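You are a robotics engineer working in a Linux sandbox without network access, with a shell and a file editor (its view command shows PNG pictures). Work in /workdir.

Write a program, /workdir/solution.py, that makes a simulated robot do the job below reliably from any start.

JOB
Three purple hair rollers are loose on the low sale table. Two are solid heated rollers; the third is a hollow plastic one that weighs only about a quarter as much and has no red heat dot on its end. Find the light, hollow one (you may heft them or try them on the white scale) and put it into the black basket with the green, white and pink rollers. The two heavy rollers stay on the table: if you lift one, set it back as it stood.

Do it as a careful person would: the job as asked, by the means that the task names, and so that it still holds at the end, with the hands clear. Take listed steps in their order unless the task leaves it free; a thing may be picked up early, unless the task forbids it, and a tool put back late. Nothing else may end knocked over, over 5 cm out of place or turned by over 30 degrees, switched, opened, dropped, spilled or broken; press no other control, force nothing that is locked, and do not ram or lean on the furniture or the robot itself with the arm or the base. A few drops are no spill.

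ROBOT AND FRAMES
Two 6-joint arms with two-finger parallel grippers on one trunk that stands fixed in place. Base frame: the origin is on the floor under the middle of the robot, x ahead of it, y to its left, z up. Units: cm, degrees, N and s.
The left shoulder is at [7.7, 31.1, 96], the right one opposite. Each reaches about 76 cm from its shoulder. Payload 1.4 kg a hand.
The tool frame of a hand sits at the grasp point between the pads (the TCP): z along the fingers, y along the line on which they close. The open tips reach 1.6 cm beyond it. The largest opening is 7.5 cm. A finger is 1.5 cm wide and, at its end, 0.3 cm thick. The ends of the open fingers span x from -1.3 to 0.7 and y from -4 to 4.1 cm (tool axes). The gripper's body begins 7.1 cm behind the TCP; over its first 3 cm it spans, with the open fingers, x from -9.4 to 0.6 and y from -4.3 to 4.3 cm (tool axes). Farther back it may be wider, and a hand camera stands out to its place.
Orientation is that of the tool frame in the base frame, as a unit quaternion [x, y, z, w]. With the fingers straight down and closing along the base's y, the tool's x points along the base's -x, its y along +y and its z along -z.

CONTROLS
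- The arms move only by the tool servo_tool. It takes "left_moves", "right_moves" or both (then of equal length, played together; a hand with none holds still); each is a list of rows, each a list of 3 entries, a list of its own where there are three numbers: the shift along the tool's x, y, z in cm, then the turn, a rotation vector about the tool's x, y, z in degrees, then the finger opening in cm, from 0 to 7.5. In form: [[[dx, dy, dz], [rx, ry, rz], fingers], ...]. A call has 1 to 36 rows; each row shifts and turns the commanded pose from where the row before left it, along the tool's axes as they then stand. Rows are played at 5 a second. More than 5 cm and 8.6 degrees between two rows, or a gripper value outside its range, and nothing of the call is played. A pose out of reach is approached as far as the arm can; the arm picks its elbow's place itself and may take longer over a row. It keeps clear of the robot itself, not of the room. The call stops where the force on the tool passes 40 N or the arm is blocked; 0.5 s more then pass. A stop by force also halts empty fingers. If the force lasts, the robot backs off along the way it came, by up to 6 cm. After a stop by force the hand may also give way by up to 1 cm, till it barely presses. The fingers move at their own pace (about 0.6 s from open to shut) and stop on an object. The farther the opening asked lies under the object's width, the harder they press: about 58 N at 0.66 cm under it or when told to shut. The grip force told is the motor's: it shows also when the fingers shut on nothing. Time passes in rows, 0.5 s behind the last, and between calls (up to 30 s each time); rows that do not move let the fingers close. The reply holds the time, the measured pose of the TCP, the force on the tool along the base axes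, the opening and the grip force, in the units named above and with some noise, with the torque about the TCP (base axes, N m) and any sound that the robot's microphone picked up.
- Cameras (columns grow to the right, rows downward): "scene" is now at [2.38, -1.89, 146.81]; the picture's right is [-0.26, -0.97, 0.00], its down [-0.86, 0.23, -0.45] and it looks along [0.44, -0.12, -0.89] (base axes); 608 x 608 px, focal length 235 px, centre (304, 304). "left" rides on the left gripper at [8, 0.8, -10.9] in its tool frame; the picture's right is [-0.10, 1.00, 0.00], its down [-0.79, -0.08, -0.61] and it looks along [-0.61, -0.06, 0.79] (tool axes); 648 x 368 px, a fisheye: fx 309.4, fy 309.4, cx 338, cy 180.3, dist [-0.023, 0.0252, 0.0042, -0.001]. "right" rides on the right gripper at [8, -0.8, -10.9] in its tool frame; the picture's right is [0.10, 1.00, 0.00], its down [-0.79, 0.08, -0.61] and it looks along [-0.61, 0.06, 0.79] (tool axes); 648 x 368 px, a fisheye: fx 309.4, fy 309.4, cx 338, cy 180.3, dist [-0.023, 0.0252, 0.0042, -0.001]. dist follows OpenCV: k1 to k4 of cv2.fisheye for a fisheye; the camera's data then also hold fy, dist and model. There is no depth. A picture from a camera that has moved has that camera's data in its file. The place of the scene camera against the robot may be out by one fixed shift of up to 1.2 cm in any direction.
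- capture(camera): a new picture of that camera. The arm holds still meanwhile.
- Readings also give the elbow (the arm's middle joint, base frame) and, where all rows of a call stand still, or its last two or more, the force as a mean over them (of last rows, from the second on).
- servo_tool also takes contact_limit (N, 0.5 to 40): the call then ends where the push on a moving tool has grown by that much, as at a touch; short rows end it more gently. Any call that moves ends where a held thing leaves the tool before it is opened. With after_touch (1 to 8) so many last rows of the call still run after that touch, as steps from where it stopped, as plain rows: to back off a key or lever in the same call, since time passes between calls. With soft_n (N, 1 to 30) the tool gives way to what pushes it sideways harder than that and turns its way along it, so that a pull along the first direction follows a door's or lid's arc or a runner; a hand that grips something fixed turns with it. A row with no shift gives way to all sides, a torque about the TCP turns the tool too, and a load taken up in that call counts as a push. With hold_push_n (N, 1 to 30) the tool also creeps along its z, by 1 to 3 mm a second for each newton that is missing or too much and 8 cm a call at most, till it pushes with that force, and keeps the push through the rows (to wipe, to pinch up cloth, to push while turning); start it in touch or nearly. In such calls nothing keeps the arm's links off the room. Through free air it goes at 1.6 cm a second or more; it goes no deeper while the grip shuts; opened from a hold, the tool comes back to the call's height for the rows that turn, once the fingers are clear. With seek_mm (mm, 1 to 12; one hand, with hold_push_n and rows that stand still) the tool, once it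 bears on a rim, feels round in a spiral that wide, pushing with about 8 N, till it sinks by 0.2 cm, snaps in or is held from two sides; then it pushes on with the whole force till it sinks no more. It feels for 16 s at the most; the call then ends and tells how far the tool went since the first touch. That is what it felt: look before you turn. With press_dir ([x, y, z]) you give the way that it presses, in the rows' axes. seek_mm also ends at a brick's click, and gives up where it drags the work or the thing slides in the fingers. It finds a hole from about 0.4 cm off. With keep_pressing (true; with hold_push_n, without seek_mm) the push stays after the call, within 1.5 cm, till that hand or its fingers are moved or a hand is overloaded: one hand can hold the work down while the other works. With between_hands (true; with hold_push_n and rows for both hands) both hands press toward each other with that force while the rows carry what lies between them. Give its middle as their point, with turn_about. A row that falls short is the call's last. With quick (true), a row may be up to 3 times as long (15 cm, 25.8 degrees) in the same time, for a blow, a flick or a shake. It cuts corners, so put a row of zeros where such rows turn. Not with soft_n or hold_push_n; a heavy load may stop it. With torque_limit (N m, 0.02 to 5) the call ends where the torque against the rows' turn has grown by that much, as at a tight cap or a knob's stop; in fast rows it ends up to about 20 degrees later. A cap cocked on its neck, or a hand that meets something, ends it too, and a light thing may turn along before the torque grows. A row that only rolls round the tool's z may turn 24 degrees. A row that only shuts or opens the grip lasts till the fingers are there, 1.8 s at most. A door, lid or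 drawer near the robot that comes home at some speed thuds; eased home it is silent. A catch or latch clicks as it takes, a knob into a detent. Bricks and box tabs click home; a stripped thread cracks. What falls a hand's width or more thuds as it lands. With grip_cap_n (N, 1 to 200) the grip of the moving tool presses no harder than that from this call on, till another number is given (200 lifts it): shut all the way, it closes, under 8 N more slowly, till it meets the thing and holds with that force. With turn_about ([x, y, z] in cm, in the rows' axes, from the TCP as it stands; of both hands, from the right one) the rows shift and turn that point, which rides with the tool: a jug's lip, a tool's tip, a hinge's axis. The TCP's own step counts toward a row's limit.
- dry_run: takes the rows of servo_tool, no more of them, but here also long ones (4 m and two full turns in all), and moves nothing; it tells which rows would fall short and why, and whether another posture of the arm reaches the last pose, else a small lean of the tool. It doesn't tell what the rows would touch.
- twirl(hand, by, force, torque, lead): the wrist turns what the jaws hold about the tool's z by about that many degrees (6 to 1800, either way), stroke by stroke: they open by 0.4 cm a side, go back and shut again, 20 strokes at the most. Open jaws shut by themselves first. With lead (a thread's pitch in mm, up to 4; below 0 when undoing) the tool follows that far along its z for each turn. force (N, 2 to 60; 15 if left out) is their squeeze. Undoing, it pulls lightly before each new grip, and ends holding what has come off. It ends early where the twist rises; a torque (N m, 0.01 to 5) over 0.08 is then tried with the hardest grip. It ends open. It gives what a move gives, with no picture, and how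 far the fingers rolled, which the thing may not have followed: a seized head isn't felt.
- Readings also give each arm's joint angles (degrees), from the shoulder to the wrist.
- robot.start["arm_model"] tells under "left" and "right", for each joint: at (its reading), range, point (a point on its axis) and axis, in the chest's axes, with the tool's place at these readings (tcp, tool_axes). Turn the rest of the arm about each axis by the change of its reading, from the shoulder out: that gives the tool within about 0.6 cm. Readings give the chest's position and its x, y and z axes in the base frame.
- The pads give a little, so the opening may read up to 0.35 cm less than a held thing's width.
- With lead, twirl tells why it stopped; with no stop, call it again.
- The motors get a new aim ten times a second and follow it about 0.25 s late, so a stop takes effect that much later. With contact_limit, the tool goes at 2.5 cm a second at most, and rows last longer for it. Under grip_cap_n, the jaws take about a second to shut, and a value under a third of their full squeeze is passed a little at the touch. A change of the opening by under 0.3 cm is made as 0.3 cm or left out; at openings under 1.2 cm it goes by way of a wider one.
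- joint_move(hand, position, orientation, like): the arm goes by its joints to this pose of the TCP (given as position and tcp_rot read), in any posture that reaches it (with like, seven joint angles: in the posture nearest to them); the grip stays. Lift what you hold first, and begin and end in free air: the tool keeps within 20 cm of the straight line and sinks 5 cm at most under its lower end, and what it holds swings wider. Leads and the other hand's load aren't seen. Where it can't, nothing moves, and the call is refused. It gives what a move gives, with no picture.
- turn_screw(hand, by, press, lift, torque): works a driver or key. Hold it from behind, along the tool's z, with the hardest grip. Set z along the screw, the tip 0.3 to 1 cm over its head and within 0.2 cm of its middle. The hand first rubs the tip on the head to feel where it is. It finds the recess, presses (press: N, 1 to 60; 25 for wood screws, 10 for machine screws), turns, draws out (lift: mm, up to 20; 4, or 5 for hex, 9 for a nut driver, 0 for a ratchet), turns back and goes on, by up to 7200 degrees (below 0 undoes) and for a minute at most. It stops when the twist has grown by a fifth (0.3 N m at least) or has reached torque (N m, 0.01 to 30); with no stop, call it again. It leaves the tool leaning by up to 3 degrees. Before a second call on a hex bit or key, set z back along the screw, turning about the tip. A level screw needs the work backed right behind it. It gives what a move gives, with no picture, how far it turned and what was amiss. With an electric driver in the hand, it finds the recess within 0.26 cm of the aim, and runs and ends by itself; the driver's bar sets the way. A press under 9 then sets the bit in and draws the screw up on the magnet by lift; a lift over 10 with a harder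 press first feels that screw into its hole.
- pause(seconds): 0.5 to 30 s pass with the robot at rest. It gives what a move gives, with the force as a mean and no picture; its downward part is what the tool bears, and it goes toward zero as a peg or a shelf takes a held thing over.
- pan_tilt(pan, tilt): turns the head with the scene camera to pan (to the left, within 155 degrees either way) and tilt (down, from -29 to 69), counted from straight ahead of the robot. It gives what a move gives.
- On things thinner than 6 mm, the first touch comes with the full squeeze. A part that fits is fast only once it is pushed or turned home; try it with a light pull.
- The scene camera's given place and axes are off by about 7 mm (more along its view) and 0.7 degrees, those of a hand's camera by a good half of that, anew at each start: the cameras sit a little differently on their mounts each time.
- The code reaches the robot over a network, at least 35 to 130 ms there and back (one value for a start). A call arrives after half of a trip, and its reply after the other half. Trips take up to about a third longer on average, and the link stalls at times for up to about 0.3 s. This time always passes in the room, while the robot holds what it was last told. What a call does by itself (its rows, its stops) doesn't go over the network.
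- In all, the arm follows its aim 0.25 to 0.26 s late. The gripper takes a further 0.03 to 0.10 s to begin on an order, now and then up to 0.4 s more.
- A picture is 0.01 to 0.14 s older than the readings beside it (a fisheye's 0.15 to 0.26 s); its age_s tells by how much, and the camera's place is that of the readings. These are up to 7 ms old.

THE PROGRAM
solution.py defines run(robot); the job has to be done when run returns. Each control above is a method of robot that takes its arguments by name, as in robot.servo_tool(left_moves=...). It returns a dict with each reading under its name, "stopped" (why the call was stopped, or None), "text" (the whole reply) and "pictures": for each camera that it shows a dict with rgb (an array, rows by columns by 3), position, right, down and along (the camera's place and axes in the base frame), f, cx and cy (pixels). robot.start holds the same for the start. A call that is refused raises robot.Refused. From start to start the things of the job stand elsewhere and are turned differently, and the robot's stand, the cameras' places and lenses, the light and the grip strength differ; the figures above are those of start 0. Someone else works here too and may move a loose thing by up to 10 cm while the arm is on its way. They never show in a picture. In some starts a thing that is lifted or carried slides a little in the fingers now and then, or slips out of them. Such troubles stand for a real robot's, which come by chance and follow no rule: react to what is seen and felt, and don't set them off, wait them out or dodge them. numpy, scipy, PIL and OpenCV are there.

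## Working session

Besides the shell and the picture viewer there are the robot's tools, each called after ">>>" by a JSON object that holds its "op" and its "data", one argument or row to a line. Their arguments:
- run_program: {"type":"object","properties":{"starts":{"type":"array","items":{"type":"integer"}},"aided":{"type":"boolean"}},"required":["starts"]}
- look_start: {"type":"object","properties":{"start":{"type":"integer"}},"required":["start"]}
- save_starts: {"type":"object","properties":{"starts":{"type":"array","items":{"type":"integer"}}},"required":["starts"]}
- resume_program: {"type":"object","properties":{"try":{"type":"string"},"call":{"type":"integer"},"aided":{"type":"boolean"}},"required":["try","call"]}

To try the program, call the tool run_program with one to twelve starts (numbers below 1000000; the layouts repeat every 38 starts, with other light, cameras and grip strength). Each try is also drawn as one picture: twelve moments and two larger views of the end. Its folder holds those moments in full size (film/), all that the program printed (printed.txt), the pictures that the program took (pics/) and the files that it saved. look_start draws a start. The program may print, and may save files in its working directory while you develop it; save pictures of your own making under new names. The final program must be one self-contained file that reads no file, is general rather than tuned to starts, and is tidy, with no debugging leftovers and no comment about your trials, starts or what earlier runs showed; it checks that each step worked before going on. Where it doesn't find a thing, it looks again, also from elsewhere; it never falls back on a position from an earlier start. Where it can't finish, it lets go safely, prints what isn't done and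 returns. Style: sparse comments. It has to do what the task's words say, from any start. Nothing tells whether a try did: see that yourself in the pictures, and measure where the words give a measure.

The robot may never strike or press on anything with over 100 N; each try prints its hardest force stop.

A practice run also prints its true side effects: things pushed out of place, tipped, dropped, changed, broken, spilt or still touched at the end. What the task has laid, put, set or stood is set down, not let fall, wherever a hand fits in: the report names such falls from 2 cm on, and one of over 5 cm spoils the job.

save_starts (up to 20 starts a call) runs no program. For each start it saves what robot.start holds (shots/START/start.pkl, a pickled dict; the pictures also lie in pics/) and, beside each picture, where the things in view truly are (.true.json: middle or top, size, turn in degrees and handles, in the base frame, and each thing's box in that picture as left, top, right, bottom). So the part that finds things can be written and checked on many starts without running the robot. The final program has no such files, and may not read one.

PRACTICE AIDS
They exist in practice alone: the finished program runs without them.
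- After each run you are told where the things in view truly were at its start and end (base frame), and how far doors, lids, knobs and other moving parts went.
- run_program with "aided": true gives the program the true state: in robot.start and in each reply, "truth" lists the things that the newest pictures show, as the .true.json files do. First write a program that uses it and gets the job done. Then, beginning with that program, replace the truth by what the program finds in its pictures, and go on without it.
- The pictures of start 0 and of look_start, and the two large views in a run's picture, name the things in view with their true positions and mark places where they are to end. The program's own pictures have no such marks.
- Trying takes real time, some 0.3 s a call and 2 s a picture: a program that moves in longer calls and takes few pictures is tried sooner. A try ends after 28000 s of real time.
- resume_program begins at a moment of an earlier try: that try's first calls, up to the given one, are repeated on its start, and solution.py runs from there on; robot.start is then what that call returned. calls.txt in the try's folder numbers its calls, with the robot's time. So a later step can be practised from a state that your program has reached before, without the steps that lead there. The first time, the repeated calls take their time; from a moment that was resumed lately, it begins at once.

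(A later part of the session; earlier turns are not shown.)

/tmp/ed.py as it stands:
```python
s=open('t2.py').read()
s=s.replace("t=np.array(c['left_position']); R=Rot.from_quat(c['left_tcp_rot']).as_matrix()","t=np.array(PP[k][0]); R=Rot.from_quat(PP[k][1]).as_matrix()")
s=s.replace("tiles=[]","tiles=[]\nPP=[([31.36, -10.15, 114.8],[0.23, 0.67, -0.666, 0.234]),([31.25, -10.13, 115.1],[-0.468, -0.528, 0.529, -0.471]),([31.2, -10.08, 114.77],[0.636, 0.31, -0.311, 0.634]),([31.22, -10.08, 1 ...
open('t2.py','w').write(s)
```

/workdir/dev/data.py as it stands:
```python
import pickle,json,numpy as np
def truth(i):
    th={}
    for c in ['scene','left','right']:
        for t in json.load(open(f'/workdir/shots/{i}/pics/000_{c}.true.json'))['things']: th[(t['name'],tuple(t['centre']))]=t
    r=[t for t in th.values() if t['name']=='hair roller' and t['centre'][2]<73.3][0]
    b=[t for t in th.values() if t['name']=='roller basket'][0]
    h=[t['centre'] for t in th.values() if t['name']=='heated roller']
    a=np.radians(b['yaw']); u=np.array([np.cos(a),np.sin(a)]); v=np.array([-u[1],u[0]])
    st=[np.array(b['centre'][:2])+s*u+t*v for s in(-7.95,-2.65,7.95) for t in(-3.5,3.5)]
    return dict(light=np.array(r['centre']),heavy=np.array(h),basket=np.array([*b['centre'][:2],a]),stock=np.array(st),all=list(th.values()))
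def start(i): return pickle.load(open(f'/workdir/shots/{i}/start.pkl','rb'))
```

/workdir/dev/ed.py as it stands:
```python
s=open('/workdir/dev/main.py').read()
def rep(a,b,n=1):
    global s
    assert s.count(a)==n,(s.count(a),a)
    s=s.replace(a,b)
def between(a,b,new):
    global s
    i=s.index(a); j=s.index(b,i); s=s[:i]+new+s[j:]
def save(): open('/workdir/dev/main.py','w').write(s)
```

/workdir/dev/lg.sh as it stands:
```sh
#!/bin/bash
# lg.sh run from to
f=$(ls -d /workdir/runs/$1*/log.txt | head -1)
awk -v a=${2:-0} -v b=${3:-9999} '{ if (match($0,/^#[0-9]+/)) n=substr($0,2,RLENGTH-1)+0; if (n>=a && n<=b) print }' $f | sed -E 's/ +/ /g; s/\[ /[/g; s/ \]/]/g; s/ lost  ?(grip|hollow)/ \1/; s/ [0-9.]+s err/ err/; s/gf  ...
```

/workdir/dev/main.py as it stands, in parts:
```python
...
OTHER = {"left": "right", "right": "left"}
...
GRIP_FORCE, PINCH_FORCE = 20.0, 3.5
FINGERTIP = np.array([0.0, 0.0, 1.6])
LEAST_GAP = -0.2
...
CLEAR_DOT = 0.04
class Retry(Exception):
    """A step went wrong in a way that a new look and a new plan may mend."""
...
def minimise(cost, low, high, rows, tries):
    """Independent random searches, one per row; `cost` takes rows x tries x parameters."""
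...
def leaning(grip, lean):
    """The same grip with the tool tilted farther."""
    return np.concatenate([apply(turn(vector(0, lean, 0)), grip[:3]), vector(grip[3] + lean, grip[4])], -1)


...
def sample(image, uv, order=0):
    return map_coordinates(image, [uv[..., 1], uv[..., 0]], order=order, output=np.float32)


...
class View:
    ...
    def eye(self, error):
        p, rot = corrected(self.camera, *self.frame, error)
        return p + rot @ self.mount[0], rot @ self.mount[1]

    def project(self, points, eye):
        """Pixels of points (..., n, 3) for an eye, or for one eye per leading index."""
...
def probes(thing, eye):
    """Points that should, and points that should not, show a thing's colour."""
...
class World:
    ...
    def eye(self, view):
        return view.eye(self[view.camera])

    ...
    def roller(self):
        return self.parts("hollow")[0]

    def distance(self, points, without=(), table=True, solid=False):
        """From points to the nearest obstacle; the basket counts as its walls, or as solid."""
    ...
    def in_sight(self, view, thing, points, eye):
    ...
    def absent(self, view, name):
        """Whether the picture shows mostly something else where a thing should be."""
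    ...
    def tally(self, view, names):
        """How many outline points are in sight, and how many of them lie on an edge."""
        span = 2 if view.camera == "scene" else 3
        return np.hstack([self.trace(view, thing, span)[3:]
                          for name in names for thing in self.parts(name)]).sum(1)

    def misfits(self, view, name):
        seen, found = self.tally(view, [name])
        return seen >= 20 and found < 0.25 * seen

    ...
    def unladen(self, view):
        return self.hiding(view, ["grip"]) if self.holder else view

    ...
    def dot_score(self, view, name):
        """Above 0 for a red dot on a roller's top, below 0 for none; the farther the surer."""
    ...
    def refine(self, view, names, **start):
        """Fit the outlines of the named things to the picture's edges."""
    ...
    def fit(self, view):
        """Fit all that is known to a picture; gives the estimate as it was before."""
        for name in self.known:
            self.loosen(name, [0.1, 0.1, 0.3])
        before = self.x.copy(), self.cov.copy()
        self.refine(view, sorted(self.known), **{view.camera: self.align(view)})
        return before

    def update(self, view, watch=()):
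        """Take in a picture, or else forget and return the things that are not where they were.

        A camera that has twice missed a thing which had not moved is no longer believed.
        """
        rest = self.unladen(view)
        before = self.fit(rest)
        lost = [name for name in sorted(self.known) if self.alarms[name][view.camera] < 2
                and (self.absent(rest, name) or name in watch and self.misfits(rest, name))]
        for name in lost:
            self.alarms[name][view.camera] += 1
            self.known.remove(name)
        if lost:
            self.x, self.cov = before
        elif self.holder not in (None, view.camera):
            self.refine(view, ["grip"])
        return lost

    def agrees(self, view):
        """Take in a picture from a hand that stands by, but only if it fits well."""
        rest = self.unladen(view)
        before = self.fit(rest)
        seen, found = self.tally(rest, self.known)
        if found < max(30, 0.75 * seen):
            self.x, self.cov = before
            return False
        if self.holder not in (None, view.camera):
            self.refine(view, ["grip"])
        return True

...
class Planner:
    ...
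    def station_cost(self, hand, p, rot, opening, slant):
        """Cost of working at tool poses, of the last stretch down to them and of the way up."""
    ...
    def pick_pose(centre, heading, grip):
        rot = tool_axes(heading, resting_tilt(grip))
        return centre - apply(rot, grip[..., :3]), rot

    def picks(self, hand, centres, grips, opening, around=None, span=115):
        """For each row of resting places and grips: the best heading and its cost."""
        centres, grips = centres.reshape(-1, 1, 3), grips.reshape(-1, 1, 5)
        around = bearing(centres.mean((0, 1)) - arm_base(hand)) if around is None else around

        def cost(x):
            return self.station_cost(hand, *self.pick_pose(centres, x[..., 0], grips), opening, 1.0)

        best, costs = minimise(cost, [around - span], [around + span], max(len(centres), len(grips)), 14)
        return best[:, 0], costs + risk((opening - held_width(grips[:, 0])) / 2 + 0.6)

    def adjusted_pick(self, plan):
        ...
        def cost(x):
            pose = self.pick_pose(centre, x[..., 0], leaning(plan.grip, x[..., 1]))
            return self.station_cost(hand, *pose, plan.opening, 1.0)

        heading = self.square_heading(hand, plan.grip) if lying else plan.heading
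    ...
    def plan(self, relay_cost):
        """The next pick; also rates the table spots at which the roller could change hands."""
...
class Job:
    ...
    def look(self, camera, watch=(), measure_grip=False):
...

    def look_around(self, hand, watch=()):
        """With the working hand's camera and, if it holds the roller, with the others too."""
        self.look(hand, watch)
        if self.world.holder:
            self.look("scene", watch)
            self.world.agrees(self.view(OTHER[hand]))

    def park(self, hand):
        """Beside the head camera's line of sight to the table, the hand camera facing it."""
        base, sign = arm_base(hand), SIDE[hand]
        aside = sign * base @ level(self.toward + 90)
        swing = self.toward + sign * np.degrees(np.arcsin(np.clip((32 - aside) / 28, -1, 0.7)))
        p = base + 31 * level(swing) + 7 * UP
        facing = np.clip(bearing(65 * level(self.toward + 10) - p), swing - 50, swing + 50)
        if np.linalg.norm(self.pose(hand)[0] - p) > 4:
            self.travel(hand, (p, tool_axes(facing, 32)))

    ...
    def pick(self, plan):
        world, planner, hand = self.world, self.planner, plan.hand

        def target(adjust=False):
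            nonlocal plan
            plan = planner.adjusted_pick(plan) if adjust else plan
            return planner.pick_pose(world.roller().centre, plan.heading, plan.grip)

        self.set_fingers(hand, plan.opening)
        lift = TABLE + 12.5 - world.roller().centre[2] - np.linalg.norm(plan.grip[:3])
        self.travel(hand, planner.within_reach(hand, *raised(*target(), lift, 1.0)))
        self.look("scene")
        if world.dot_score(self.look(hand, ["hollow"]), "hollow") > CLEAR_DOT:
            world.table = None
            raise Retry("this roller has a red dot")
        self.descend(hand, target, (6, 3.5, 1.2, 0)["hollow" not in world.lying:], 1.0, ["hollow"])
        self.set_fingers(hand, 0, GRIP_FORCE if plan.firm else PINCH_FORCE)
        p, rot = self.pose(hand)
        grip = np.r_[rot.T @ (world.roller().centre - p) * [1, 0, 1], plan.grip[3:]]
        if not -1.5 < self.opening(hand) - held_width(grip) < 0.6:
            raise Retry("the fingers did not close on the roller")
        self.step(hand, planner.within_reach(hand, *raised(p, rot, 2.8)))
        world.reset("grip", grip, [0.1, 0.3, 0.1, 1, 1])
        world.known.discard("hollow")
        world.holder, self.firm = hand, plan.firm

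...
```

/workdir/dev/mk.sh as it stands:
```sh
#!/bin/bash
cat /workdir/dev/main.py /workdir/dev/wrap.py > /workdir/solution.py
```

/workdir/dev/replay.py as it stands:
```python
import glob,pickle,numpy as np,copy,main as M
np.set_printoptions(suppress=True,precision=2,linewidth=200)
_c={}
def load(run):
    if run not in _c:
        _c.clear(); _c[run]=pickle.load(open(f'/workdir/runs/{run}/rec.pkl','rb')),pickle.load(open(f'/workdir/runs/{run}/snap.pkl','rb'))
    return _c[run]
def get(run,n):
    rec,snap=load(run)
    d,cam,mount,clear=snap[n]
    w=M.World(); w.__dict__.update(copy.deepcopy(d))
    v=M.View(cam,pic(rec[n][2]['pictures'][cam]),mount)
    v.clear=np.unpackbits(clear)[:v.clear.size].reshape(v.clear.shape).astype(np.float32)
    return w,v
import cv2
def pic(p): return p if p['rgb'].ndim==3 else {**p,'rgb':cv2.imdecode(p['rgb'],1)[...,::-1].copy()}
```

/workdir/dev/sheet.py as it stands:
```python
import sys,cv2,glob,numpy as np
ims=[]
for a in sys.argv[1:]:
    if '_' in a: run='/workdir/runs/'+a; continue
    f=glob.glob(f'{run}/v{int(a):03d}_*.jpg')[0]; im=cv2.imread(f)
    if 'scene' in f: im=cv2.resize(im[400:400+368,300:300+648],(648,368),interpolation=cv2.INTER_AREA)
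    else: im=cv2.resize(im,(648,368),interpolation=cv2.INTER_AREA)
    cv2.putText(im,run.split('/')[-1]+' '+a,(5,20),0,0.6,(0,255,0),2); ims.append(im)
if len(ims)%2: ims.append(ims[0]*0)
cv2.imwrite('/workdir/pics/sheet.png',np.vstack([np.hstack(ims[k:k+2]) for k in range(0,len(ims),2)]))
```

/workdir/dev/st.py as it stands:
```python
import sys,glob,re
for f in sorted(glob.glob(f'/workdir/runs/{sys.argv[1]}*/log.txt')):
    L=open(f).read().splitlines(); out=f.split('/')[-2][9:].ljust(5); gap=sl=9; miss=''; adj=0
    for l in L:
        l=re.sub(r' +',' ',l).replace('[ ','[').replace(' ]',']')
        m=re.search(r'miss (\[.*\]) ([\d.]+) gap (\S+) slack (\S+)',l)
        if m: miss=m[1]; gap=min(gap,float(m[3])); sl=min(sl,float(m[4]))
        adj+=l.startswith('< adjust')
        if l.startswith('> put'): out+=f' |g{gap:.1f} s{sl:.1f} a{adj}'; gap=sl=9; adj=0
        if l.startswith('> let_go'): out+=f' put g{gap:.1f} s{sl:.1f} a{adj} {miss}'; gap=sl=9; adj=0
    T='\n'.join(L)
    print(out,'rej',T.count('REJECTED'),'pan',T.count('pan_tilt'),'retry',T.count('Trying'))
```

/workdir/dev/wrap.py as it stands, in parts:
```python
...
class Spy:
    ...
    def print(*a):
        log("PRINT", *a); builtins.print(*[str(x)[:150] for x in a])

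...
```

```bash
cd /workdir/dev; python st.py 020; W=170 ./lg.sh 020_start43 5 36 | grep -v "idle\|see scene"; grep -h adjust ../runs/020*/log.txt | head -30
```

```text
38    |g3.0 s2.1 a0 put g3.0 s6.8 a0 [0.11 0.01 0.13] |g2.9 s2.5 a0 put g1.4 s1.8 a0 [0.19 0.02 0.19] rej 0 pan 0 retry 0
41    |g1.7 s2.1 a0 put g2.3 s5.9 a0 [0.02 -0.11 0.16] |g2.5 s1.7 a0 put g1.0 s4.6 a0 [-0.27 -0.05 -0.] rej 0 pan 0 retry 0
42    |g1.9 s1.5 a0 put g0.6 s1.9 a1 [-0.05 0.05 0.04] rej 0 pan 0 retry 0
43    |g3.0 s1.2 a0 put g1.0 s3.0 a0 [0.02 0.27 -0.21] rej 0 pan 0 retry 1
44    |g2.7 s0.8 a0 put g2.8 s5.4 a0 [-0.06 0.01 0.01] |g2.9 s2.5 a0 put g0.5 s1.1 a1 [0.12 0.01 0.16] rej 0 pan 0 retry 0
45    |g2.2 s1.2 a0 put g2.0 s3.6 a0 [0.1 -0.01 0.1] |g2.6 s1.5 a0 put g1.3 s5.5 a0 [0.02 0.08 0.03] rej 0 pan 0 retry 0
47    |g0.7 s0.9 a0 put g0.7 s2.1 a0 [0.04 -0.01 0.04] rej 0 pan 0 retry 0
48    |g1.8 s0.7 a0 put g2.2 s5.5 a0 [-0.06 0.1 0.03] |g2.2 s2.2 a0 put g1.4 s1.1 a0 [0.16 -0.03 0.2] rej 0 pan 0 retry 1
49    |g1.7 s0.9 a0 put g0.8 s5.2 a0 [-0.13 -0.16 -0.03] rej 0 pan 0 retry 0
74    |g1.8 s1.4 a0 put g2.2 s5.8 a0 [0.07 -0.05 -0.01] |g2.8 s2.5 a0 put g0.7 s0.7 a0 [-0.24 -0.1 -0.1] rej 0 pan 0 retry 0

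< identify True -0.120 0.579 0.259 fit basket 140/144 |
< plan 4.8s right cost 1.33 grip [1.68 0. 1.26 53. 0.] heading 27 op 7.5
> pick
#6 t=16.1 right 3 rows -> [34.95, -40.81, 102.71] op 7.51 F [0.0, 0.0, -2.2] 
< route 0.0s [52.32 8.95 82.5]
#7 t=23.3 right 33 rows -> [54.12, 8.15, 83.02] op 7.51 F [-6.5, -7.0, 2.2]  miss [-0.04 -0.3 0.15] 0.5 gap 3.27 slack 6.55 |
#9 see right err [-2.88 -0.21 -0.24 -1.31 0.36 2.75] hollow [57.6 11.53 73.2]
#10 t=27.2 right 13 rows -> [58.09, 10.2, 78.98] op 7.51 F [-6.9, -4.7, 0.8]  miss [0.26 0.27 0.29] 0.5 gap 3.02 slack 3.70 | fit hollow 2/14 |
#11 see right err [-2.91 0.1 -0.39 -1.39 0.15 2.77] hollow [57.59 11.51 73.2]
#12 t=29.7 right 8 rows -> [59.2, 10.48, 76.48] op 7.51 F [-7.1, -4.5, 1.9]  miss [-0.22 0.02 -0.04] 0.2 gap 3.08 slack 2.51 | fit hollow 0/0 |
#13 see right err [-2.91 0.1 -0.4 -1.34 0.11 2.68] hollow [57.59 11.5 73.2]
#14 t=31.8 right 6 rows -> [60.48, 10.92, 75.33] op 7.51 F [-5.9, -5.0, 1.7]  miss [0.2 -0. -0.01] 0.2 gap 3.17 slack 1.24 | fit hollow 0/0 |
#15 see right err [-2.95 0.14 -0.38 -1.28 0.04 2.56] hollow [57.58 11.5 73.2]
#16 t=36.7 right 3 rows -> [60.26, 10.86, 75.08] op 0.0 F [-1.6, 0.1, 0.0] 
PRINT Trying again: the fingers did not close on the roller
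> back_off
#17 t=39.9 right 13 rows -> [60.43, 10.97, 81.95] op 0.0 F [7.6, 5.2, -2.4]  miss [0.15 0.09 -0.03] 0.4 gap 3.09 slack 2.31 |
> survey
< route 0.0s [35.05 -40.83 103.]
#18 t=47.5 right 35 rows -> [37.5, -40.95, 103.29] op 0.0 F [-2.9, 2.5, -3.2]  miss [-0.12 -0.03 0.02] 0.6 gap 21.37 slack 1.91 | fit basket 138/144 | presence hollow abs
< identify True -0.105 0.575 0.317 fit basket 140/144 |
< plan 3.7s left cost 1.49 grip [1.38 0. 1.58 41. 0.] heading -14 op 7.5
> pick
#22 t=55.0 left 3 rows -> [36.5, 24.99, 102.7] op 7.51 F [1.7, 0.2, -0.3] 
< route 0.0s [59.67 18.08 82.5]
#23 t=59.6 left 20 rows -> [61.38, 17.68, 83.3] op 7.51 F [-2.1, 0.6, 0.8]  miss [0.26 -0.12 0.5] 0.7 gap 3.10 slack 7.22 |
#25 see left err [-1.49 0.22 -0.56 0.79 0.98 0.53] hollow [64.37 16.86 73.2]
#26 t=63.1 left 11 rows -> [63.63, 16.89, 79.46] op 7.51 F [-1.1, 0.1, -0.2]  miss [-0.22 0.07 -0.08] 0.3 gap 3.10 slack 6.28 | fit hollow 28/38 |
#27 see left err [-1.49 0.27 -0.65 0.7 0.94 0.55] hollow [64.32 16.85 73.2]
#28 t=65.8 left 8 rows -> [65.34, 16.4, 77.41] op 7.51 F [-6.2, 1.4, 1.9]  miss [0.12 -0.01 0.11] 0.2 gap 3.51 slack 5.36 | fit hollow 30/40 |
#29 see left err [-1.48 0.32 -0.71 0.6 0.8 0.46] hollow [64.29 16.82 73.2]
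#30 t=67.9 left 6 rows -> [65.8, 16.14, 75.96] op 7.51 F [-6.6, 2.6, 0.8]  miss [-0.12 -0.05 -0.18] 0.1 gap 3.14 slack 4.80 | fit hollow 31/40 |
#31 see left err [-1.47 0.35 -0.72 0.58 0.72 0.42] hollow [64.28 16.82 73.2]
#32 t=71.0 left 3 rows -> [66.15, 16.15, 76.35] op 4.29 F [-4.1, 1.2, -0.5] 
#33 t=73.2 left 8 rows -> [65.74, 16.17, 78.47] op 4.29 F [6.8, -1.7, -2.3]  miss [-0.41 0.02 -0.68] 1.2 gap 3.13 slack 5.13 |
> put left fit grip 33/33 |
< measure_grip 0.0s [1.67 -0.32 1.51 41.51 -0.45]
#34 see left err [-1.47 0.35 -0.72 0.58 0.72 0.42] lost 
< place 0.3s [3.3 -0.45 -45.47 0.41 1.87] cost 1.10
< route 0.0s [64.12 16.8 78.] [64.12 16.8 83.] [64.12 16.8 88.] [53.97 -11.18 88.] [53.97 -11.18 85.02]
#35 t=81.3 left 35 rows -> [55.56, -11.87, 86.09] op 4.27 F [-3.5, 4.1, 0.4]  miss [0.13 -0.03 0.19] 0.7 gap 3.66 slack 3.03 | fit grip 27/33 |
< measure_grip 0.0s [1.68 -0.28 1.47 42.14 -0.4]
#36 see left err [-1.46 -0.04 -0.92 0.81 0.9 0.93] lost  fit basket 88/99 |
< adjust [-0.09 -0.11  0.89 -0.07 -0.83] cost 1.28 -> 1.11
< adjust [-0.05  0.02 -0.34 -0.01  0.81] cost 1.26 -> 1.14
```

```bash
cd /workdir/dev; W=200 ./lg.sh 020_start43 5 9 | tail -9; python sheet.py 020_start43 8 9 11 13; python - <<'E'
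import replay as R, main as M, numpy as np
for n in (8,9,11,13,15):
    w,v=R.get('020_start43',n); w.fit(v); eye=w.eye(v); t=w.roller()
    pts=M.probes(t,eye)[0]; seen=w.in_sight(v,t,pts,eye); uv=v.project(pts,eye)
    print(n,seen.mean(),(seen&(M.sample(v.masks['purple'],uv)>0)).mean(),(seen&(M.sample(v.masks['purple'],uv)==0)&(M.sample(v.masks['bright'],uv)>0)).mean(),[w.tally(v,[k]) for k in sorted(w.known)])
E
```

```text
< identify True -0.120 0.579 0.259 fit basket 140/144 |
#5 idle right err [-1.83 -0.18 -0.63 -1.1 1.15 2.41] ok hollow [57.46 11.54 73.2]
< plan 4.8s right cost 1.33 grip [1.68 0. 1.26 53. 0.] heading 27 op 7.5
> pick
#6 t=16.1 right 3 rows -> [34.95, -40.81, 102.71] op 7.51 F [0.0, 0.0, -2.2] 
< route 0.0s [52.32 8.95 82.5]
#7 t=23.3 right 33 rows -> [54.12, 8.15, 83.02] op 7.51 F [-6.5, -7.0, 2.2]  miss [-0.04 -0.3 0.15] 0.5 gap 3.27 slack 6.55 |
#8 see scene err [-0.48 -0.62 1.63 0.21 -0.38 -0.27] hollow [57.45 11.54 73.2] fit hollow 16/19 |
#9 see right err [-2.88 -0.21 -0.24 -1.31 0.36 2.75] hollow [57.6 11.53 73.2]
8 0.0 0.0 0.0 [array([0, 0]), array([21, 20]), array([0, 0]), array([0, 0])]
9 0.375 0.375 0.0 [array([2, 0]), array([12,  7]), array([28, 28]), array([19, 16])]
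11 0.3125 0.1875 0.0625 [array([0, 0]), array([19, 14]), array([17, 17]), array([14,  2])]
13 0.0 0.0 0.0 [array([0, 0]), array([22, 16]), array([1, 1]), array([0, 0])]
15 0.0 0.0 0.0 [array([0, 0]), array([18, 18]), array([0, 0]), array([0, 0])]
```

View /workdir/pics/sheet.png

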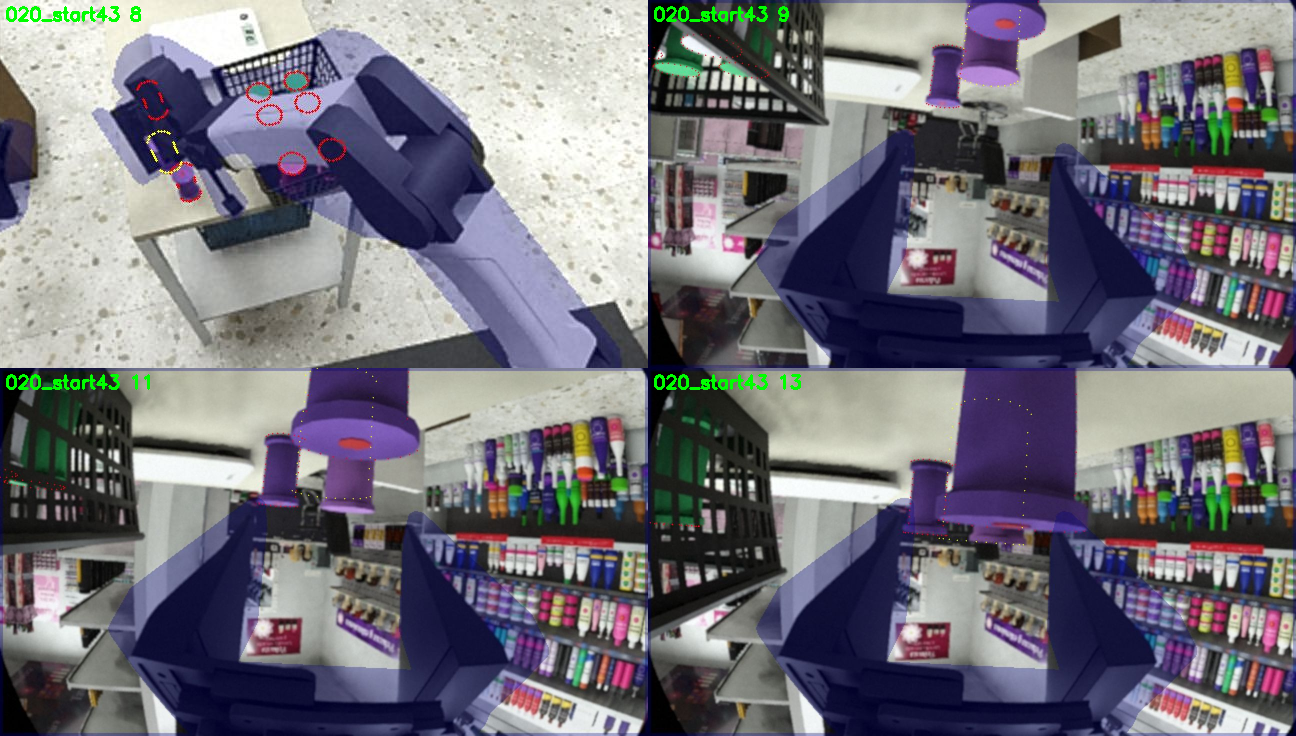

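```bash
cd /workdir/dev; python - <<'E'
from ed import *
rep('return seen >= 20 and found','return seen >= (20 if name == "basket" else 12) and found')
between('    def update(self','    def agrees(','''    def missing(self, view, names, watch):
        """Forget and return those things that are not where they were.

        A camera that has twice missed a thing which had not moved is no longer believed.
        """
        lost = [name for name in sorted(names) if self.alarms[name][view.camera] < 2
                and (self.absent(view, name) or name in watch and self.misfits(view, name))]
        for name in lost:
            self.alarms[name][view.camera] += 1
            self.known.remove(name)
        return lost

    def update(self, view, watch=()):
        """Take in a picture, unless things are missing in it; gives their names."""
        rest = self.unladen(view)
        before = self.fit(rest)
        lost = self.missing(rest, self.known, watch)
        if lost:
            self.x, self.cov = before
        elif self.holder not in (None, view.camera):
            self.refine(view, ["grip"])
        return lost

''')
between('    def look_around(','    def park(','''    def look_around(self, hand, watch):
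        """With all three cameras; the other hand's counts only if its picture fits."""
        world = self.world
        self.look(hand, watch)
        self.look("scene", watch)
        view = self.view(OTHER[hand])
        if world.agrees(view) and world.missing(world.unladen(view), watch, watch):
            raise Retry("not where it was: " + ", ".join(watch))

''')
rep('''    def picks(self''','''    def pick_cost(self, hand, centre, heading, grip, opening):
        p, rot = self.pick_pose(centre, heading, grip)
        sight = centre + np.multiply.outer([0.3, 0.45, 0.6, 0.8], p + rot @ HAND_CAMERA - centre)
        hidden = self.world.distance(sight, ("hollow", "basket"), table=False).min(0) < 0.5
        return self.station_cost(hand, p, rot, opening, 1.0) + 0.25 * hidden

    def picks(self''')
rep('''        def cost(x):
            return self.station_cost(hand, *self.pick_pose(centres, x[..., 0], grips), opening, 1.0)

        best, costs = minimise(cost, [around - span], [around + span], max(len(centres), len(grips)), 14)
''','''        best, costs = minimise(lambda x: self.pick_cost(hand, centres, x[..., 0], grips, opening),
                               [around - span], [around + span], max(len(centres), len(grips)), 14)
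''')
rep('''if around is None else around

''','''if around is None else around
''')
rep('''            pose = self.pick_pose(centre, x[..., 0], leaning(plan.grip, x[..., 1]))
            return self.station_cost(hand, *pose, plan.opening, 1.0)
''','''            return self.pick_cost(hand, centre, x[..., 0], leaning(plan.grip, x[..., 1]), plan.opening)
''')
rep('FINGERTIP =','HAND_CAMERA = np.array([8.0, 0.0, -10.9])\nFINGERTIP =')
rep('''        self.look("scene")
        if world.dot_score(self.look(hand, ["hollow"]), "hollow") > CLEAR_DOT:
''','''        if world.dot_score(self.look_around(hand, ["hollow"]), "hollow") > CLEAR_DOT:
''')
rep('''        """With all three cameras; the other hand's counts only if its picture fits."""
        world = self.world
        self.look(hand, watch)
''','''        """With all three cameras; gives the working hand's view."""
        world = self.world
        own = self.look(hand, watch)
''')
rep('''", ".join(watch))
''','''", ".join(watch))
        return own
''')
save()
E
./mk.sh; python t10.py 5 23
```

```text
5  | l c=1.53 tilt 41/0 d 1.1 op 7.5 5s -> [  3.3  -1.1 -44.    0.    0. ] 1.17
23  | l c=4.14 tilt 62/0 d 0.2 op 7.5 3s -> [-17.2  16.2 -40.    0.   -1. ] 2.53 | r c=2.05 tilt 53/0 d 1.1 op 7.5 5s -> [ 2.9 -0.  18.   0.9  0. ] 1.77
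```

>>> {"op": "run_program", "data": {
  "starts": [50,51,52,54,57,58,60,62,63,67]
}}

```text
start 50: the program ran to its end; ended at 65 s after 52 calls; force stops 0; side effects: none; picture: runs/021_start50/film.png
truly, at the start (base frame, cm): hair roller middle [65.5, 18.3, 73.2], turned 101.0 degrees; roller basket middle [53.9, -3.2, 75.0], turned -88.0 degrees; heated roller middle [55.8, 19.0, 73.0], turned -146.0 degrees; heated roller middle [74.4, 18.5, 73.0], turned -57.0 degrees; hair roller middle [50.6, -11.2, 73.5], turned -88.0 degrees; hair roller middle [50.3, -0.6, 73.5], turned -88.0 degrees; hair roller middle [50.2, 4.7, 73.5], turned -88.0 degrees; hair roller middle [57.6, -11.0, 73.5], turned -88.0 degrees; hair roller middle [57.3, -0.4, 73.5], turned -88.0 degrees; hair roller middle [57.2, 4.9, 73.5], turned -88.0 degrees
truly, at the end (base frame, cm): hair roller middle [53.5, -5.9, 73.5], turned 54.0 degrees; roller basket middle [53.9, -3.2, 75.0], turned -88.0 degrees; heated roller middle [55.8, 19.0, 73.0], turned -146.0 degrees; heated roller middle [74.4, 18.5, 73.0], turned -57.0 degrees; hair roller middle [50.6, -11.2, 73.5], turned -88.0 degrees; hair net box middle [26.6, 69.7, 118.0], turned 6.0 degrees; hair net box middle [25.4, 69.6, 88.5], turned 2.0 degrees; hair roller middle [57.6, -11.0, 73.5], turned -88.0 degrees; hair clip box middle [15.7, 68.4, 121.5], turned 7.0 degrees; hair roller middle [50.3, -0.6, 73.5], turned -88.0 degrees; hair clip box middle [14.6, 68.6, 86.7], turned 5.0 degrees
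Done: the hollow roller is in the basket.
calls 52 pictures 35 t 64.9

start 51: the program ran to its end; ended at 117 s after 91 calls; force stops 0; side effects: none; picture: runs/021_start51/film.png
truly, at the start (base frame, cm): hair roller middle [58.5, 1.6, 73.2], turned 68.0 degrees; roller basket middle [53.8, -15.3, 75.0], turned -170.0 degrees; heated roller middle [55.2, 10.7, 73.0], turned -176.0 degrees; heated roller middle [64.9, 7.7, 73.0], turned 20.0 degrees; hair roller middle [46.6, -20.1, 73.5], turned -170.0 degrees; hair roller middle [45.4, -13.2, 73.5], turned -170.0 degrees; hair roller middle [57.1, -18.3, 73.5], turned -170.0 degrees; hair roller middle [55.9, -11.4, 73.5], turned -170.0 degrees; hair roller middle [62.3, -17.4, 73.5], turned -170.0 degrees; hair roller middle [61.1, -10.5, 73.5], turned -170.0 degrees
truly, at the end (base frame, cm): hair roller middle [50.4, -16.0, 73.5], turned 47.0 degrees; roller basket middle [53.8, -15.3, 75.0], turned -170.0 degrees; heated roller middle [55.2, 10.7, 73.0], turned -176.0 degrees; heated roller middle [64.9, 7.7, 73.0], turned 20.0 degrees; hair roller middle [46.6, -20.1, 73.5], turned -170.0 degrees; hair net box middle [32.4, 62.4, 88.5], turned -5.0 degrees; hair net box middle [33.6, 62.4, 118.0], turned -2.0 degrees; hair roller middle [45.4, -13.2, 73.5], turned -170.0 degrees; hair roller middle [57.1, -18.3, 73.5], turned -170.0 degrees; hair clip box middle [21.6, 62.9, 86.7], turned -2.0 degrees; hair clip box middle [22.6, 62.5, 121.5], turned -1.0 degrees
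Done: the hollow roller is in the basket.
calls 91 pictures 61 t 116.3

start 52: the program ran to its end; ended at 119 s after 91 calls; force stops 0; side effects: none; picture: runs/021_start52/film.png
truly, at the start (base frame, cm): hair roller middle [68.3, 3.1, 73.2], turned -61.0 degrees; roller basket middle [65.4, -12.6, 75.0], turned 179.0 degrees; heated roller middle [53.8, 7.9, 73.0], turned -125.0 degrees; heated roller middle [80.9, 5.4, 73.0], turned -106.0 degrees; hair net box middle [24.3, 62.5, 88.5], turned 1.0 degrees; hair clip box middle [13.4, 61.9, 86.7], turned 4.0 degrees; perm rod box middle [1.4, 61.1, 85.0], turned 6.0 degrees; hair roller middle [57.5, -16.0, 73.5], turned 179.0 degrees; hair roller middle [57.6, -9.0, 73.5], turned 179.0 degrees
truly, at the end (base frame, cm): hair roller middle [62.4, -12.5, 73.5], turned -63.0 degrees; roller basket middle [65.4, -12.6, 75.0], turned 179.0 degrees; heated roller middle [53.8, 7.9, 73.0], turned -125.0 degrees; heated roller middle [80.9, 5.4, 73.0], turned -106.0 degrees; hair net box middle [24.3, 62.5, 88.5], turned 1.0 degrees; hair net box middle [25.4, 62.6, 118.0], turned 4.0 degrees; hair roller middle [57.5, -16.0, 73.5], turned 179.0 degrees; hair clip box middle [13.4, 61.9, 86.7], turned 4.0 degrees; hair clip box middle [14.5, 61.5, 121.5], turned 5.0 degrees; hair roller middle [57.6, -9.0, 73.5], turned 179.0 degrees
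Done: the hollow roller is in the basket.
calls 91 pictures 61 t 118.8

start 54: the program ran to its end; ended at 67 s after 52 calls; force stops 0; side effects: none; picture: runs/021_start54/film.png
truly, at the start (base frame, cm): hair roller middle [62.3, 13.3, 73.2], turned 116.0 degrees; roller basket middle [66.4, -6.9, 75.0], turned 166.0 degrees; heated roller middle [52.1, 16.0, 73.0], turned -96.0 degrees; heated roller middle [77.1, 13.7, 73.0], turned 75.0 degrees; hair net box middle [30.7, 69.8, 88.5], turned -1.0 degrees; hair clip box middle [19.8, 69.6, 86.7], turned 1.0 degrees; perm rod box middle [7.7, 69.3, 85.0], turned 4.0 degrees; hair roller middle [57.9, -8.3, 73.5], turned 166.0 degrees; hair roller middle [59.7, -1.5, 73.5], turned 166.0 degrees
truly, at the end (base frame, cm): hair roller middle [63.1, -6.0, 73.5], turned 142.0 degrees; roller basket middle [66.4, -6.9, 75.0], turned 166.0 degrees; heated roller middle [52.1, 16.0, 73.0], turned -96.0 degrees; heated roller middle [77.1, 13.7, 73.0], turned 75.0 degrees; hair net box middle [31.8, 69.9, 118.0], turned 2.0 degrees; hair net box middle [30.7, 69.8, 88.5], turned -1.0 degrees; hair roller middle [57.9, -8.3, 73.5], turned 166.0 degrees; hair clip box middle [20.9, 69.3, 121.5], turned 3.0 degrees; hair clip box middle [19.8, 69.6, 86.7], turned 1.0 degrees
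Done: the hollow roller is in the basket.
calls 52 pictures 35 t 66.6

start 57: the program ran to its end; ended at 81 s after 69 calls; force stops 0; side effects: none; picture: runs/021_start57/film.png
truly, at the start (base frame, cm): hair roller middle [61.7, 19.6, 73.2], turned 145.0 degrees; roller basket middle [56.9, -7.1, 75.0], turned 96.0 degrees; heated roller middle [44.7, 13.4, 73.0], turned -135.0 degrees; heated roller middle [54.5, 22.8, 73.0], turned 173.0 degrees; hair roller middle [52.6, 0.4, 73.5], turned 96.0 degrees; hair roller middle [53.7, -10.1, 73.5], turned 96.0 degrees; hair roller middle [54.3, -15.4, 73.5], turned 96.0 degrees; hair roller middle [59.6, 1.2, 73.5], turned 96.0 degrees; hair roller middle [60.7, -9.4, 73.5], turned 96.0 degrees; hair roller middle [61.3, -14.6, 73.5], turned 96.0 degrees
truly, at the end (base frame, cm): hair roller middle [54.8, -4.4, 73.5], turned 74.0 degrees; roller basket middle [56.9, -7.1, 75.0], turned 96.0 degrees; heated roller middle [44.7, 13.4, 73.0], turned -135.0 degrees; heated roller middle [54.5, 22.8, 73.0], turned 173.0 degrees; hair roller middle [54.3, -15.4, 73.5], turned 96.0 degrees; hair roller middle [53.7, -10.1, 73.5], turned 96.0 degrees; hair roller middle [61.3, -14.6, 73.5], turned 96.0 degrees; hair roller middle [52.6, 0.4, 73.5], turned 96.0 degrees
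truly, parts that move: dye scale tare button slides from 0 (shut) to 2 (open) mm: -0 at the start, -0 to -0 on the way, -0 at the end
Trying again: something is in the hand's way
Done: the hollow roller is in the basket.
calls 69 pictures 46 t 80.1

start 58: the program ran to its end; ended at 88 s after 63 calls; force stops 0; side effects: none; picture: runs/021_start58/film.png
truly, at the start (base frame, cm): hair roller middle [57.5, 7.9, 73.2], turned -63.0 degrees; roller basket middle [59.4, -8.5, 75.0], turned -3.0 degrees; heated roller middle [49.8, 12.7, 73.0], turned -141.0 degrees; heated roller middle [79.8, 17.6, 73.0], turned -31.0 degrees; hair roller middle [51.2, -11.5, 73.5], turned -3.0 degrees; hair roller middle [51.6, -4.5, 73.5], turned -3.0 degrees; hair roller middle [56.5, -11.8, 73.5], turned -3.0 degrees; hair roller middle [56.9, -4.8, 73.5], turned -3.0 degrees; hair roller middle [67.1, -12.4, 73.5], turned -3.0 degrees
truly, at the end (base frame, cm): hair roller middle [61.6, -8.1, 73.5], turned -94.0 degrees; roller basket middle [59.4, -8.5, 75.0], turned -3.0 degrees; heated roller middle [49.8, 12.7, 73.0], turned -141.0 degrees; heated roller middle [79.8, 17.6, 73.0], turned -31.0 degrees; hair net box middle [28.9, 67.2, 118.0], turned 5.0 degrees; hair net box middle [27.7, 67.1, 88.5], turned 1.0 degrees; hair roller middle [51.2, -11.5, 73.5], turned -3.0 degrees; hair roller middle [56.5, -11.8, 73.5], turned -3.0 degrees; hair clip box middle [18.0, 66.0, 121.5], turned 6.0 degrees; hair clip box middle [16.9, 66.3, 86.7], turned 4.0 degrees; hair roller middle [51.6, -4.5, 73.5], turned -3.0 degrees; hair roller middle [56.9, -4.8, 73.5], turned -4.0 degrees
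truly, parts that move: dye scale tare button slides from 0 (shut) to 2 (open) mm: -0 at the start, -0 to -0 on the way, -0 at the end
Trying again: not where it was: hollow
Done: the hollow roller is in the basket.
calls 63 pictures 42 t 87.2

start 60: the program ran to its end; ended at 67 s after 52 calls; force stops 0; side effects: none; picture: runs/021_start60/film.png
truly, at the start (base frame, cm): hair roller middle [57.9, 13.2, 73.2], turned -72.0 degrees; roller basket middle [54.5, -10.8, 75.0], turned -69.0 degrees; heated roller middle [45.7, 12.6, 73.0], turned -169.0 degrees; heated roller middle [64.0, 17.3, 73.0], turned 170.0 degrees; hair net box middle [21.4, 64.5, 88.5], turned 2.0 degrees; hair clip box middle [10.6, 63.5, 86.7], turned 5.0 degrees; hair roller middle [48.3, -4.7, 73.5], turned -69.0 degrees; hair roller middle [50.3, -9.6, 73.5], turned -69.0 degrees; hair roller middle [54.2, -19.4, 73.5], turned -69.0 degrees; perm rod box middle [-1.4, 62.4, 85.0], turned 8.0 degrees; hair roller middle [54.9, -2.1, 73.5], turned -69.0 degrees; hair roller middle [56.8, -7.0, 73.5], turned -69.0 degrees; hair roller middle [60.7, -16.9, 73.5], turned -69.0 degrees
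truly, at the end (base frame, cm): hair roller middle [54.9, -13.1, 73.5], turned -103.0 degrees; roller basket middle [54.5, -10.8, 75.0], turned -69.0 degrees; heated roller middle [45.7, 12.6, 73.0], turned -169.0 degrees; heated roller middle [64.0, 17.3, 73.0], turned 170.0 degrees; hair roller middle [48.3, -4.7, 73.5], turned -69.0 degrees; hair roller middle [54.9, -2.1, 73.5], turned -69.0 degrees; hair roller middle [54.2, -19.4, 73.5], turned -69.0 degrees
Done: the hollow roller is in the basket.
calls 52 pictures 35 t 67.2

start 62: the program ran to its end; ended at 117 s after 91 calls; force stops 0; side effects: none; picture: runs/021_start62/film.png
truly, at the start (base frame, cm): hair roller middle [72.2, 15.2, 73.2], turned 2.0 degrees; roller basket middle [53.5, -13.1, 75.0], turned -87.0 degrees; heated roller middle [56.8, 10.3, 73.0], turned -62.0 degrees; heated roller middle [71.5, 8.4, 73.0], turned -137.0 degrees; hair roller middle [49.9, -10.6, 73.5], turned -87.0 degrees; hair roller middle [50.5, -21.1, 73.5], turned -87.0 degrees; hair roller middle [49.6, -5.3, 73.5], turned -87.0 degrees; hair roller middle [56.9, -10.2, 73.5], turned -87.0 degrees; hair roller middle [57.4, -20.8, 73.5], turned -87.0 degrees; hair roller middle [56.6, -4.9, 73.5], turned -87.0 degrees
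truly, at the end (base frame, cm): hair roller middle [53.9, -15.9, 73.5], turned 76.0 degrees; roller basket middle [53.5, -13.1, 75.0], turned -87.0 degrees; heated roller middle [56.8, 10.3, 73.0], turned -62.0 degrees; heated roller middle [71.5, 8.4, 73.0], turned -137.0 degrees; hair roller middle [50.5, -21.1, 73.5], turned -87.0 degrees; hair roller middle [57.4, -20.8, 73.5], turned -87.0 degrees; hair roller middle [49.9, -10.6, 73.5], turned -87.0 degrees; hair net box middle [28.7, 66.9, 88.5], turned -2.0 degrees; hair net box middle [29.8, 66.9, 118.0], turned 1.0 degrees; hair roller middle [49.6, -5.3, 73.5], turned -87.0 degrees; hair roller middle [56.9, -10.2, 73.5], turned -87.0 degrees; hair clip box middle [17.8, 66.8, 86.7], turned 1.0 degrees; hair clip box middle [18.9, 66.4, 121.5], turned 3.0 degrees; hair roller middle [56.6, -4.9, 73.5], turned -87.0 degrees
truly, parts that move: dye scale tare button slides from 0 (shut) to 2 (open) mm: -0 at the start, -0 to -0 on the way, -0 at the end
Done: the hollow roller is in the basket.
calls 91 pictures 61 t 116.2

start 63: the program ran to its end; ended at 88 s after 59 calls; force stops 0; side effects: none; picture: runs/021_start63/film.png
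truly, at the start (base frame, cm): hair roller middle [62.1, 9.0, 73.2], turned -168.0 degrees; roller basket middle [52.1, -18.2, 75.0], turned 177.0 degrees; heated roller middle [51.7, 4.3, 73.0], turned 28.0 degrees; heated roller middle [71.1, 7.7, 73.0], turned 148.0 degrees; hair roller middle [44.4, -14.3, 73.5], turned 177.0 degrees; hair roller middle [44.0, -21.3, 73.5], turned 177.0 degrees; hair roller middle [54.9, -14.8, 73.5], turned 177.0 degrees; hair roller middle [54.6, -21.8, 73.5], turned 177.0 degrees
truly, at the end (base frame, cm): hair roller middle [49.2, -18.1, 73.5], turned -169.0 degrees; roller basket middle [52.1, -18.2, 75.0], turned 177.0 degrees; heated roller middle [51.7, 4.3, 73.0], turned 28.0 degrees; heated roller middle [71.1, 7.7, 73.0], turned 148.0 degrees; hair roller middle [44.0, -21.3, 73.5], turned 177.0 degrees; hair roller middle [54.6, -21.8, 73.5], turned 177.0 degrees; hair roller middle [44.4, -14.3, 73.5], turned 177.0 degrees
Trying again: not where it was: hollow
Done: the hollow roller is in the basket.
calls 59 pictures 39 t 87.2

start 67: the program ran to its end; ended at 73 s after 53 calls; force stops 0; side effects: none; picture: runs/021_start67/film.png
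truly, at the start (base frame, cm): hair roller middle [67.5, 13.4, 73.2], turned 78.0 degrees; roller basket middle [48.3, -10.3, 75.0], turned -105.0 degrees; heated roller middle [38.2, 14.8, 73.0], turned 113.0 degrees; heated roller middle [73.4, 14.9, 73.0], turned -4.0 degrees; hair roller middle [42.9, -17.0, 73.5], turned -105.0 degrees; hair roller middle [45.6, -6.8, 73.5], turned -105.0 degrees; hair roller middle [49.6, -18.8, 73.5], turned -105.0 degrees; hair roller middle [46.9, -1.7, 73.5], turned -105.0 degrees; hair roller middle [52.3, -8.6, 73.5], turned -105.0 degrees; hair roller middle [53.7, -3.4, 73.5], turned -105.0 degrees
truly, at the end (base frame, cm): hair roller middle [48.4, -13.5, 73.5], turned -9.0 degrees; roller basket middle [48.3, -10.3, 75.0], turned -105.0 degrees; heated roller middle [38.2, 14.8, 73.0], turned 113.0 degrees; heated roller middle [73.4, 14.9, 73.0], turned -4.0 degrees; hair roller middle [42.9, -17.0, 73.5], turned -105.0 degrees; hair roller middle [49.6, -18.8, 73.5], turned -105.0 degrees; hair roller middle [46.9, -1.7, 73.5], turned -105.0 degrees; hair roller middle [45.6, -6.8, 73.5], turned -105.0 degrees; hair roller middle [52.3, -8.6, 73.5], turned -105.0 degrees
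truly, parts that move: dye scale tare button slides from 0 (shut) to 2 (open) mm: -0 at the start, -0 to -0 on the way, -0 at the end
Done: the hollow roller is in the basket.
calls 53 pictures 35 t 72.2
```

```bash
cd /workdir/dev; python st.py 021
```

```text
50    |g1.6 s1.2 a1 put g1.1 s1.2 a0 [0.19 0.01 -0.03] rej 3 pan 0 retry 0
51    |g1.9 s2.1 a0 put g3.0 s4.6 a0 [0.17 0.07 -0.01] |g2.9 s2.3 a0 put g1.4 s5.6 a0 [-0.27 0.06 0.03] rej 0 pan 0 retry 0
52    |g1.7 s2.0 a0 put g2.4 s4.1 a0 [-0.18 -0.21 -0.04] |g3.0 s2.6 a0 put g1.4 s1.4 a0 [0.06 0.18 0.03] rej 0 pan 0 retry 0
54    |g3.0 s2.1 a0 put g0.9 s1.2 a1 [-0.01 -0.05 -0.14] rej 0 pan 0 retry 0
57    |g3.0 s2.1 a0 |g3.0 s1.2 a1 put g1.5 s0.9 a0 [0.22 -0.06 0.19] rej 0 pan 0 retry 1
58    |g3.0 s2.1 a0 put g0.6 s1.9 a0 [0.02 0.09 0.02] rej 0 pan 0 retry 1
60    |g1.4 s0.9 a0 put g0.7 s6.2 a0 [-0.06 -0.01 0.03] rej 0 pan 0 retry 0
62    |g1.3 s0.9 a0 put g2.4 s3.5 a0 [-0.17 -0.01 -0.03] |g2.0 s1.1 a0 put g1.3 s2.2 a0 [0.01 0.02 0.04] rej 0 pan 0 retry 0
63    |g2.1 s1.5 a0 put g1.2 s5.2 a1 [-0.07 -0.05 -0.01] rej 0 pan 0 retry 1
67    |g2.9 s2.1 a0 put g1.0 s3.0 a1 [-0.1 -0.02 0.18] rej 0 pan 0 retry 0
```

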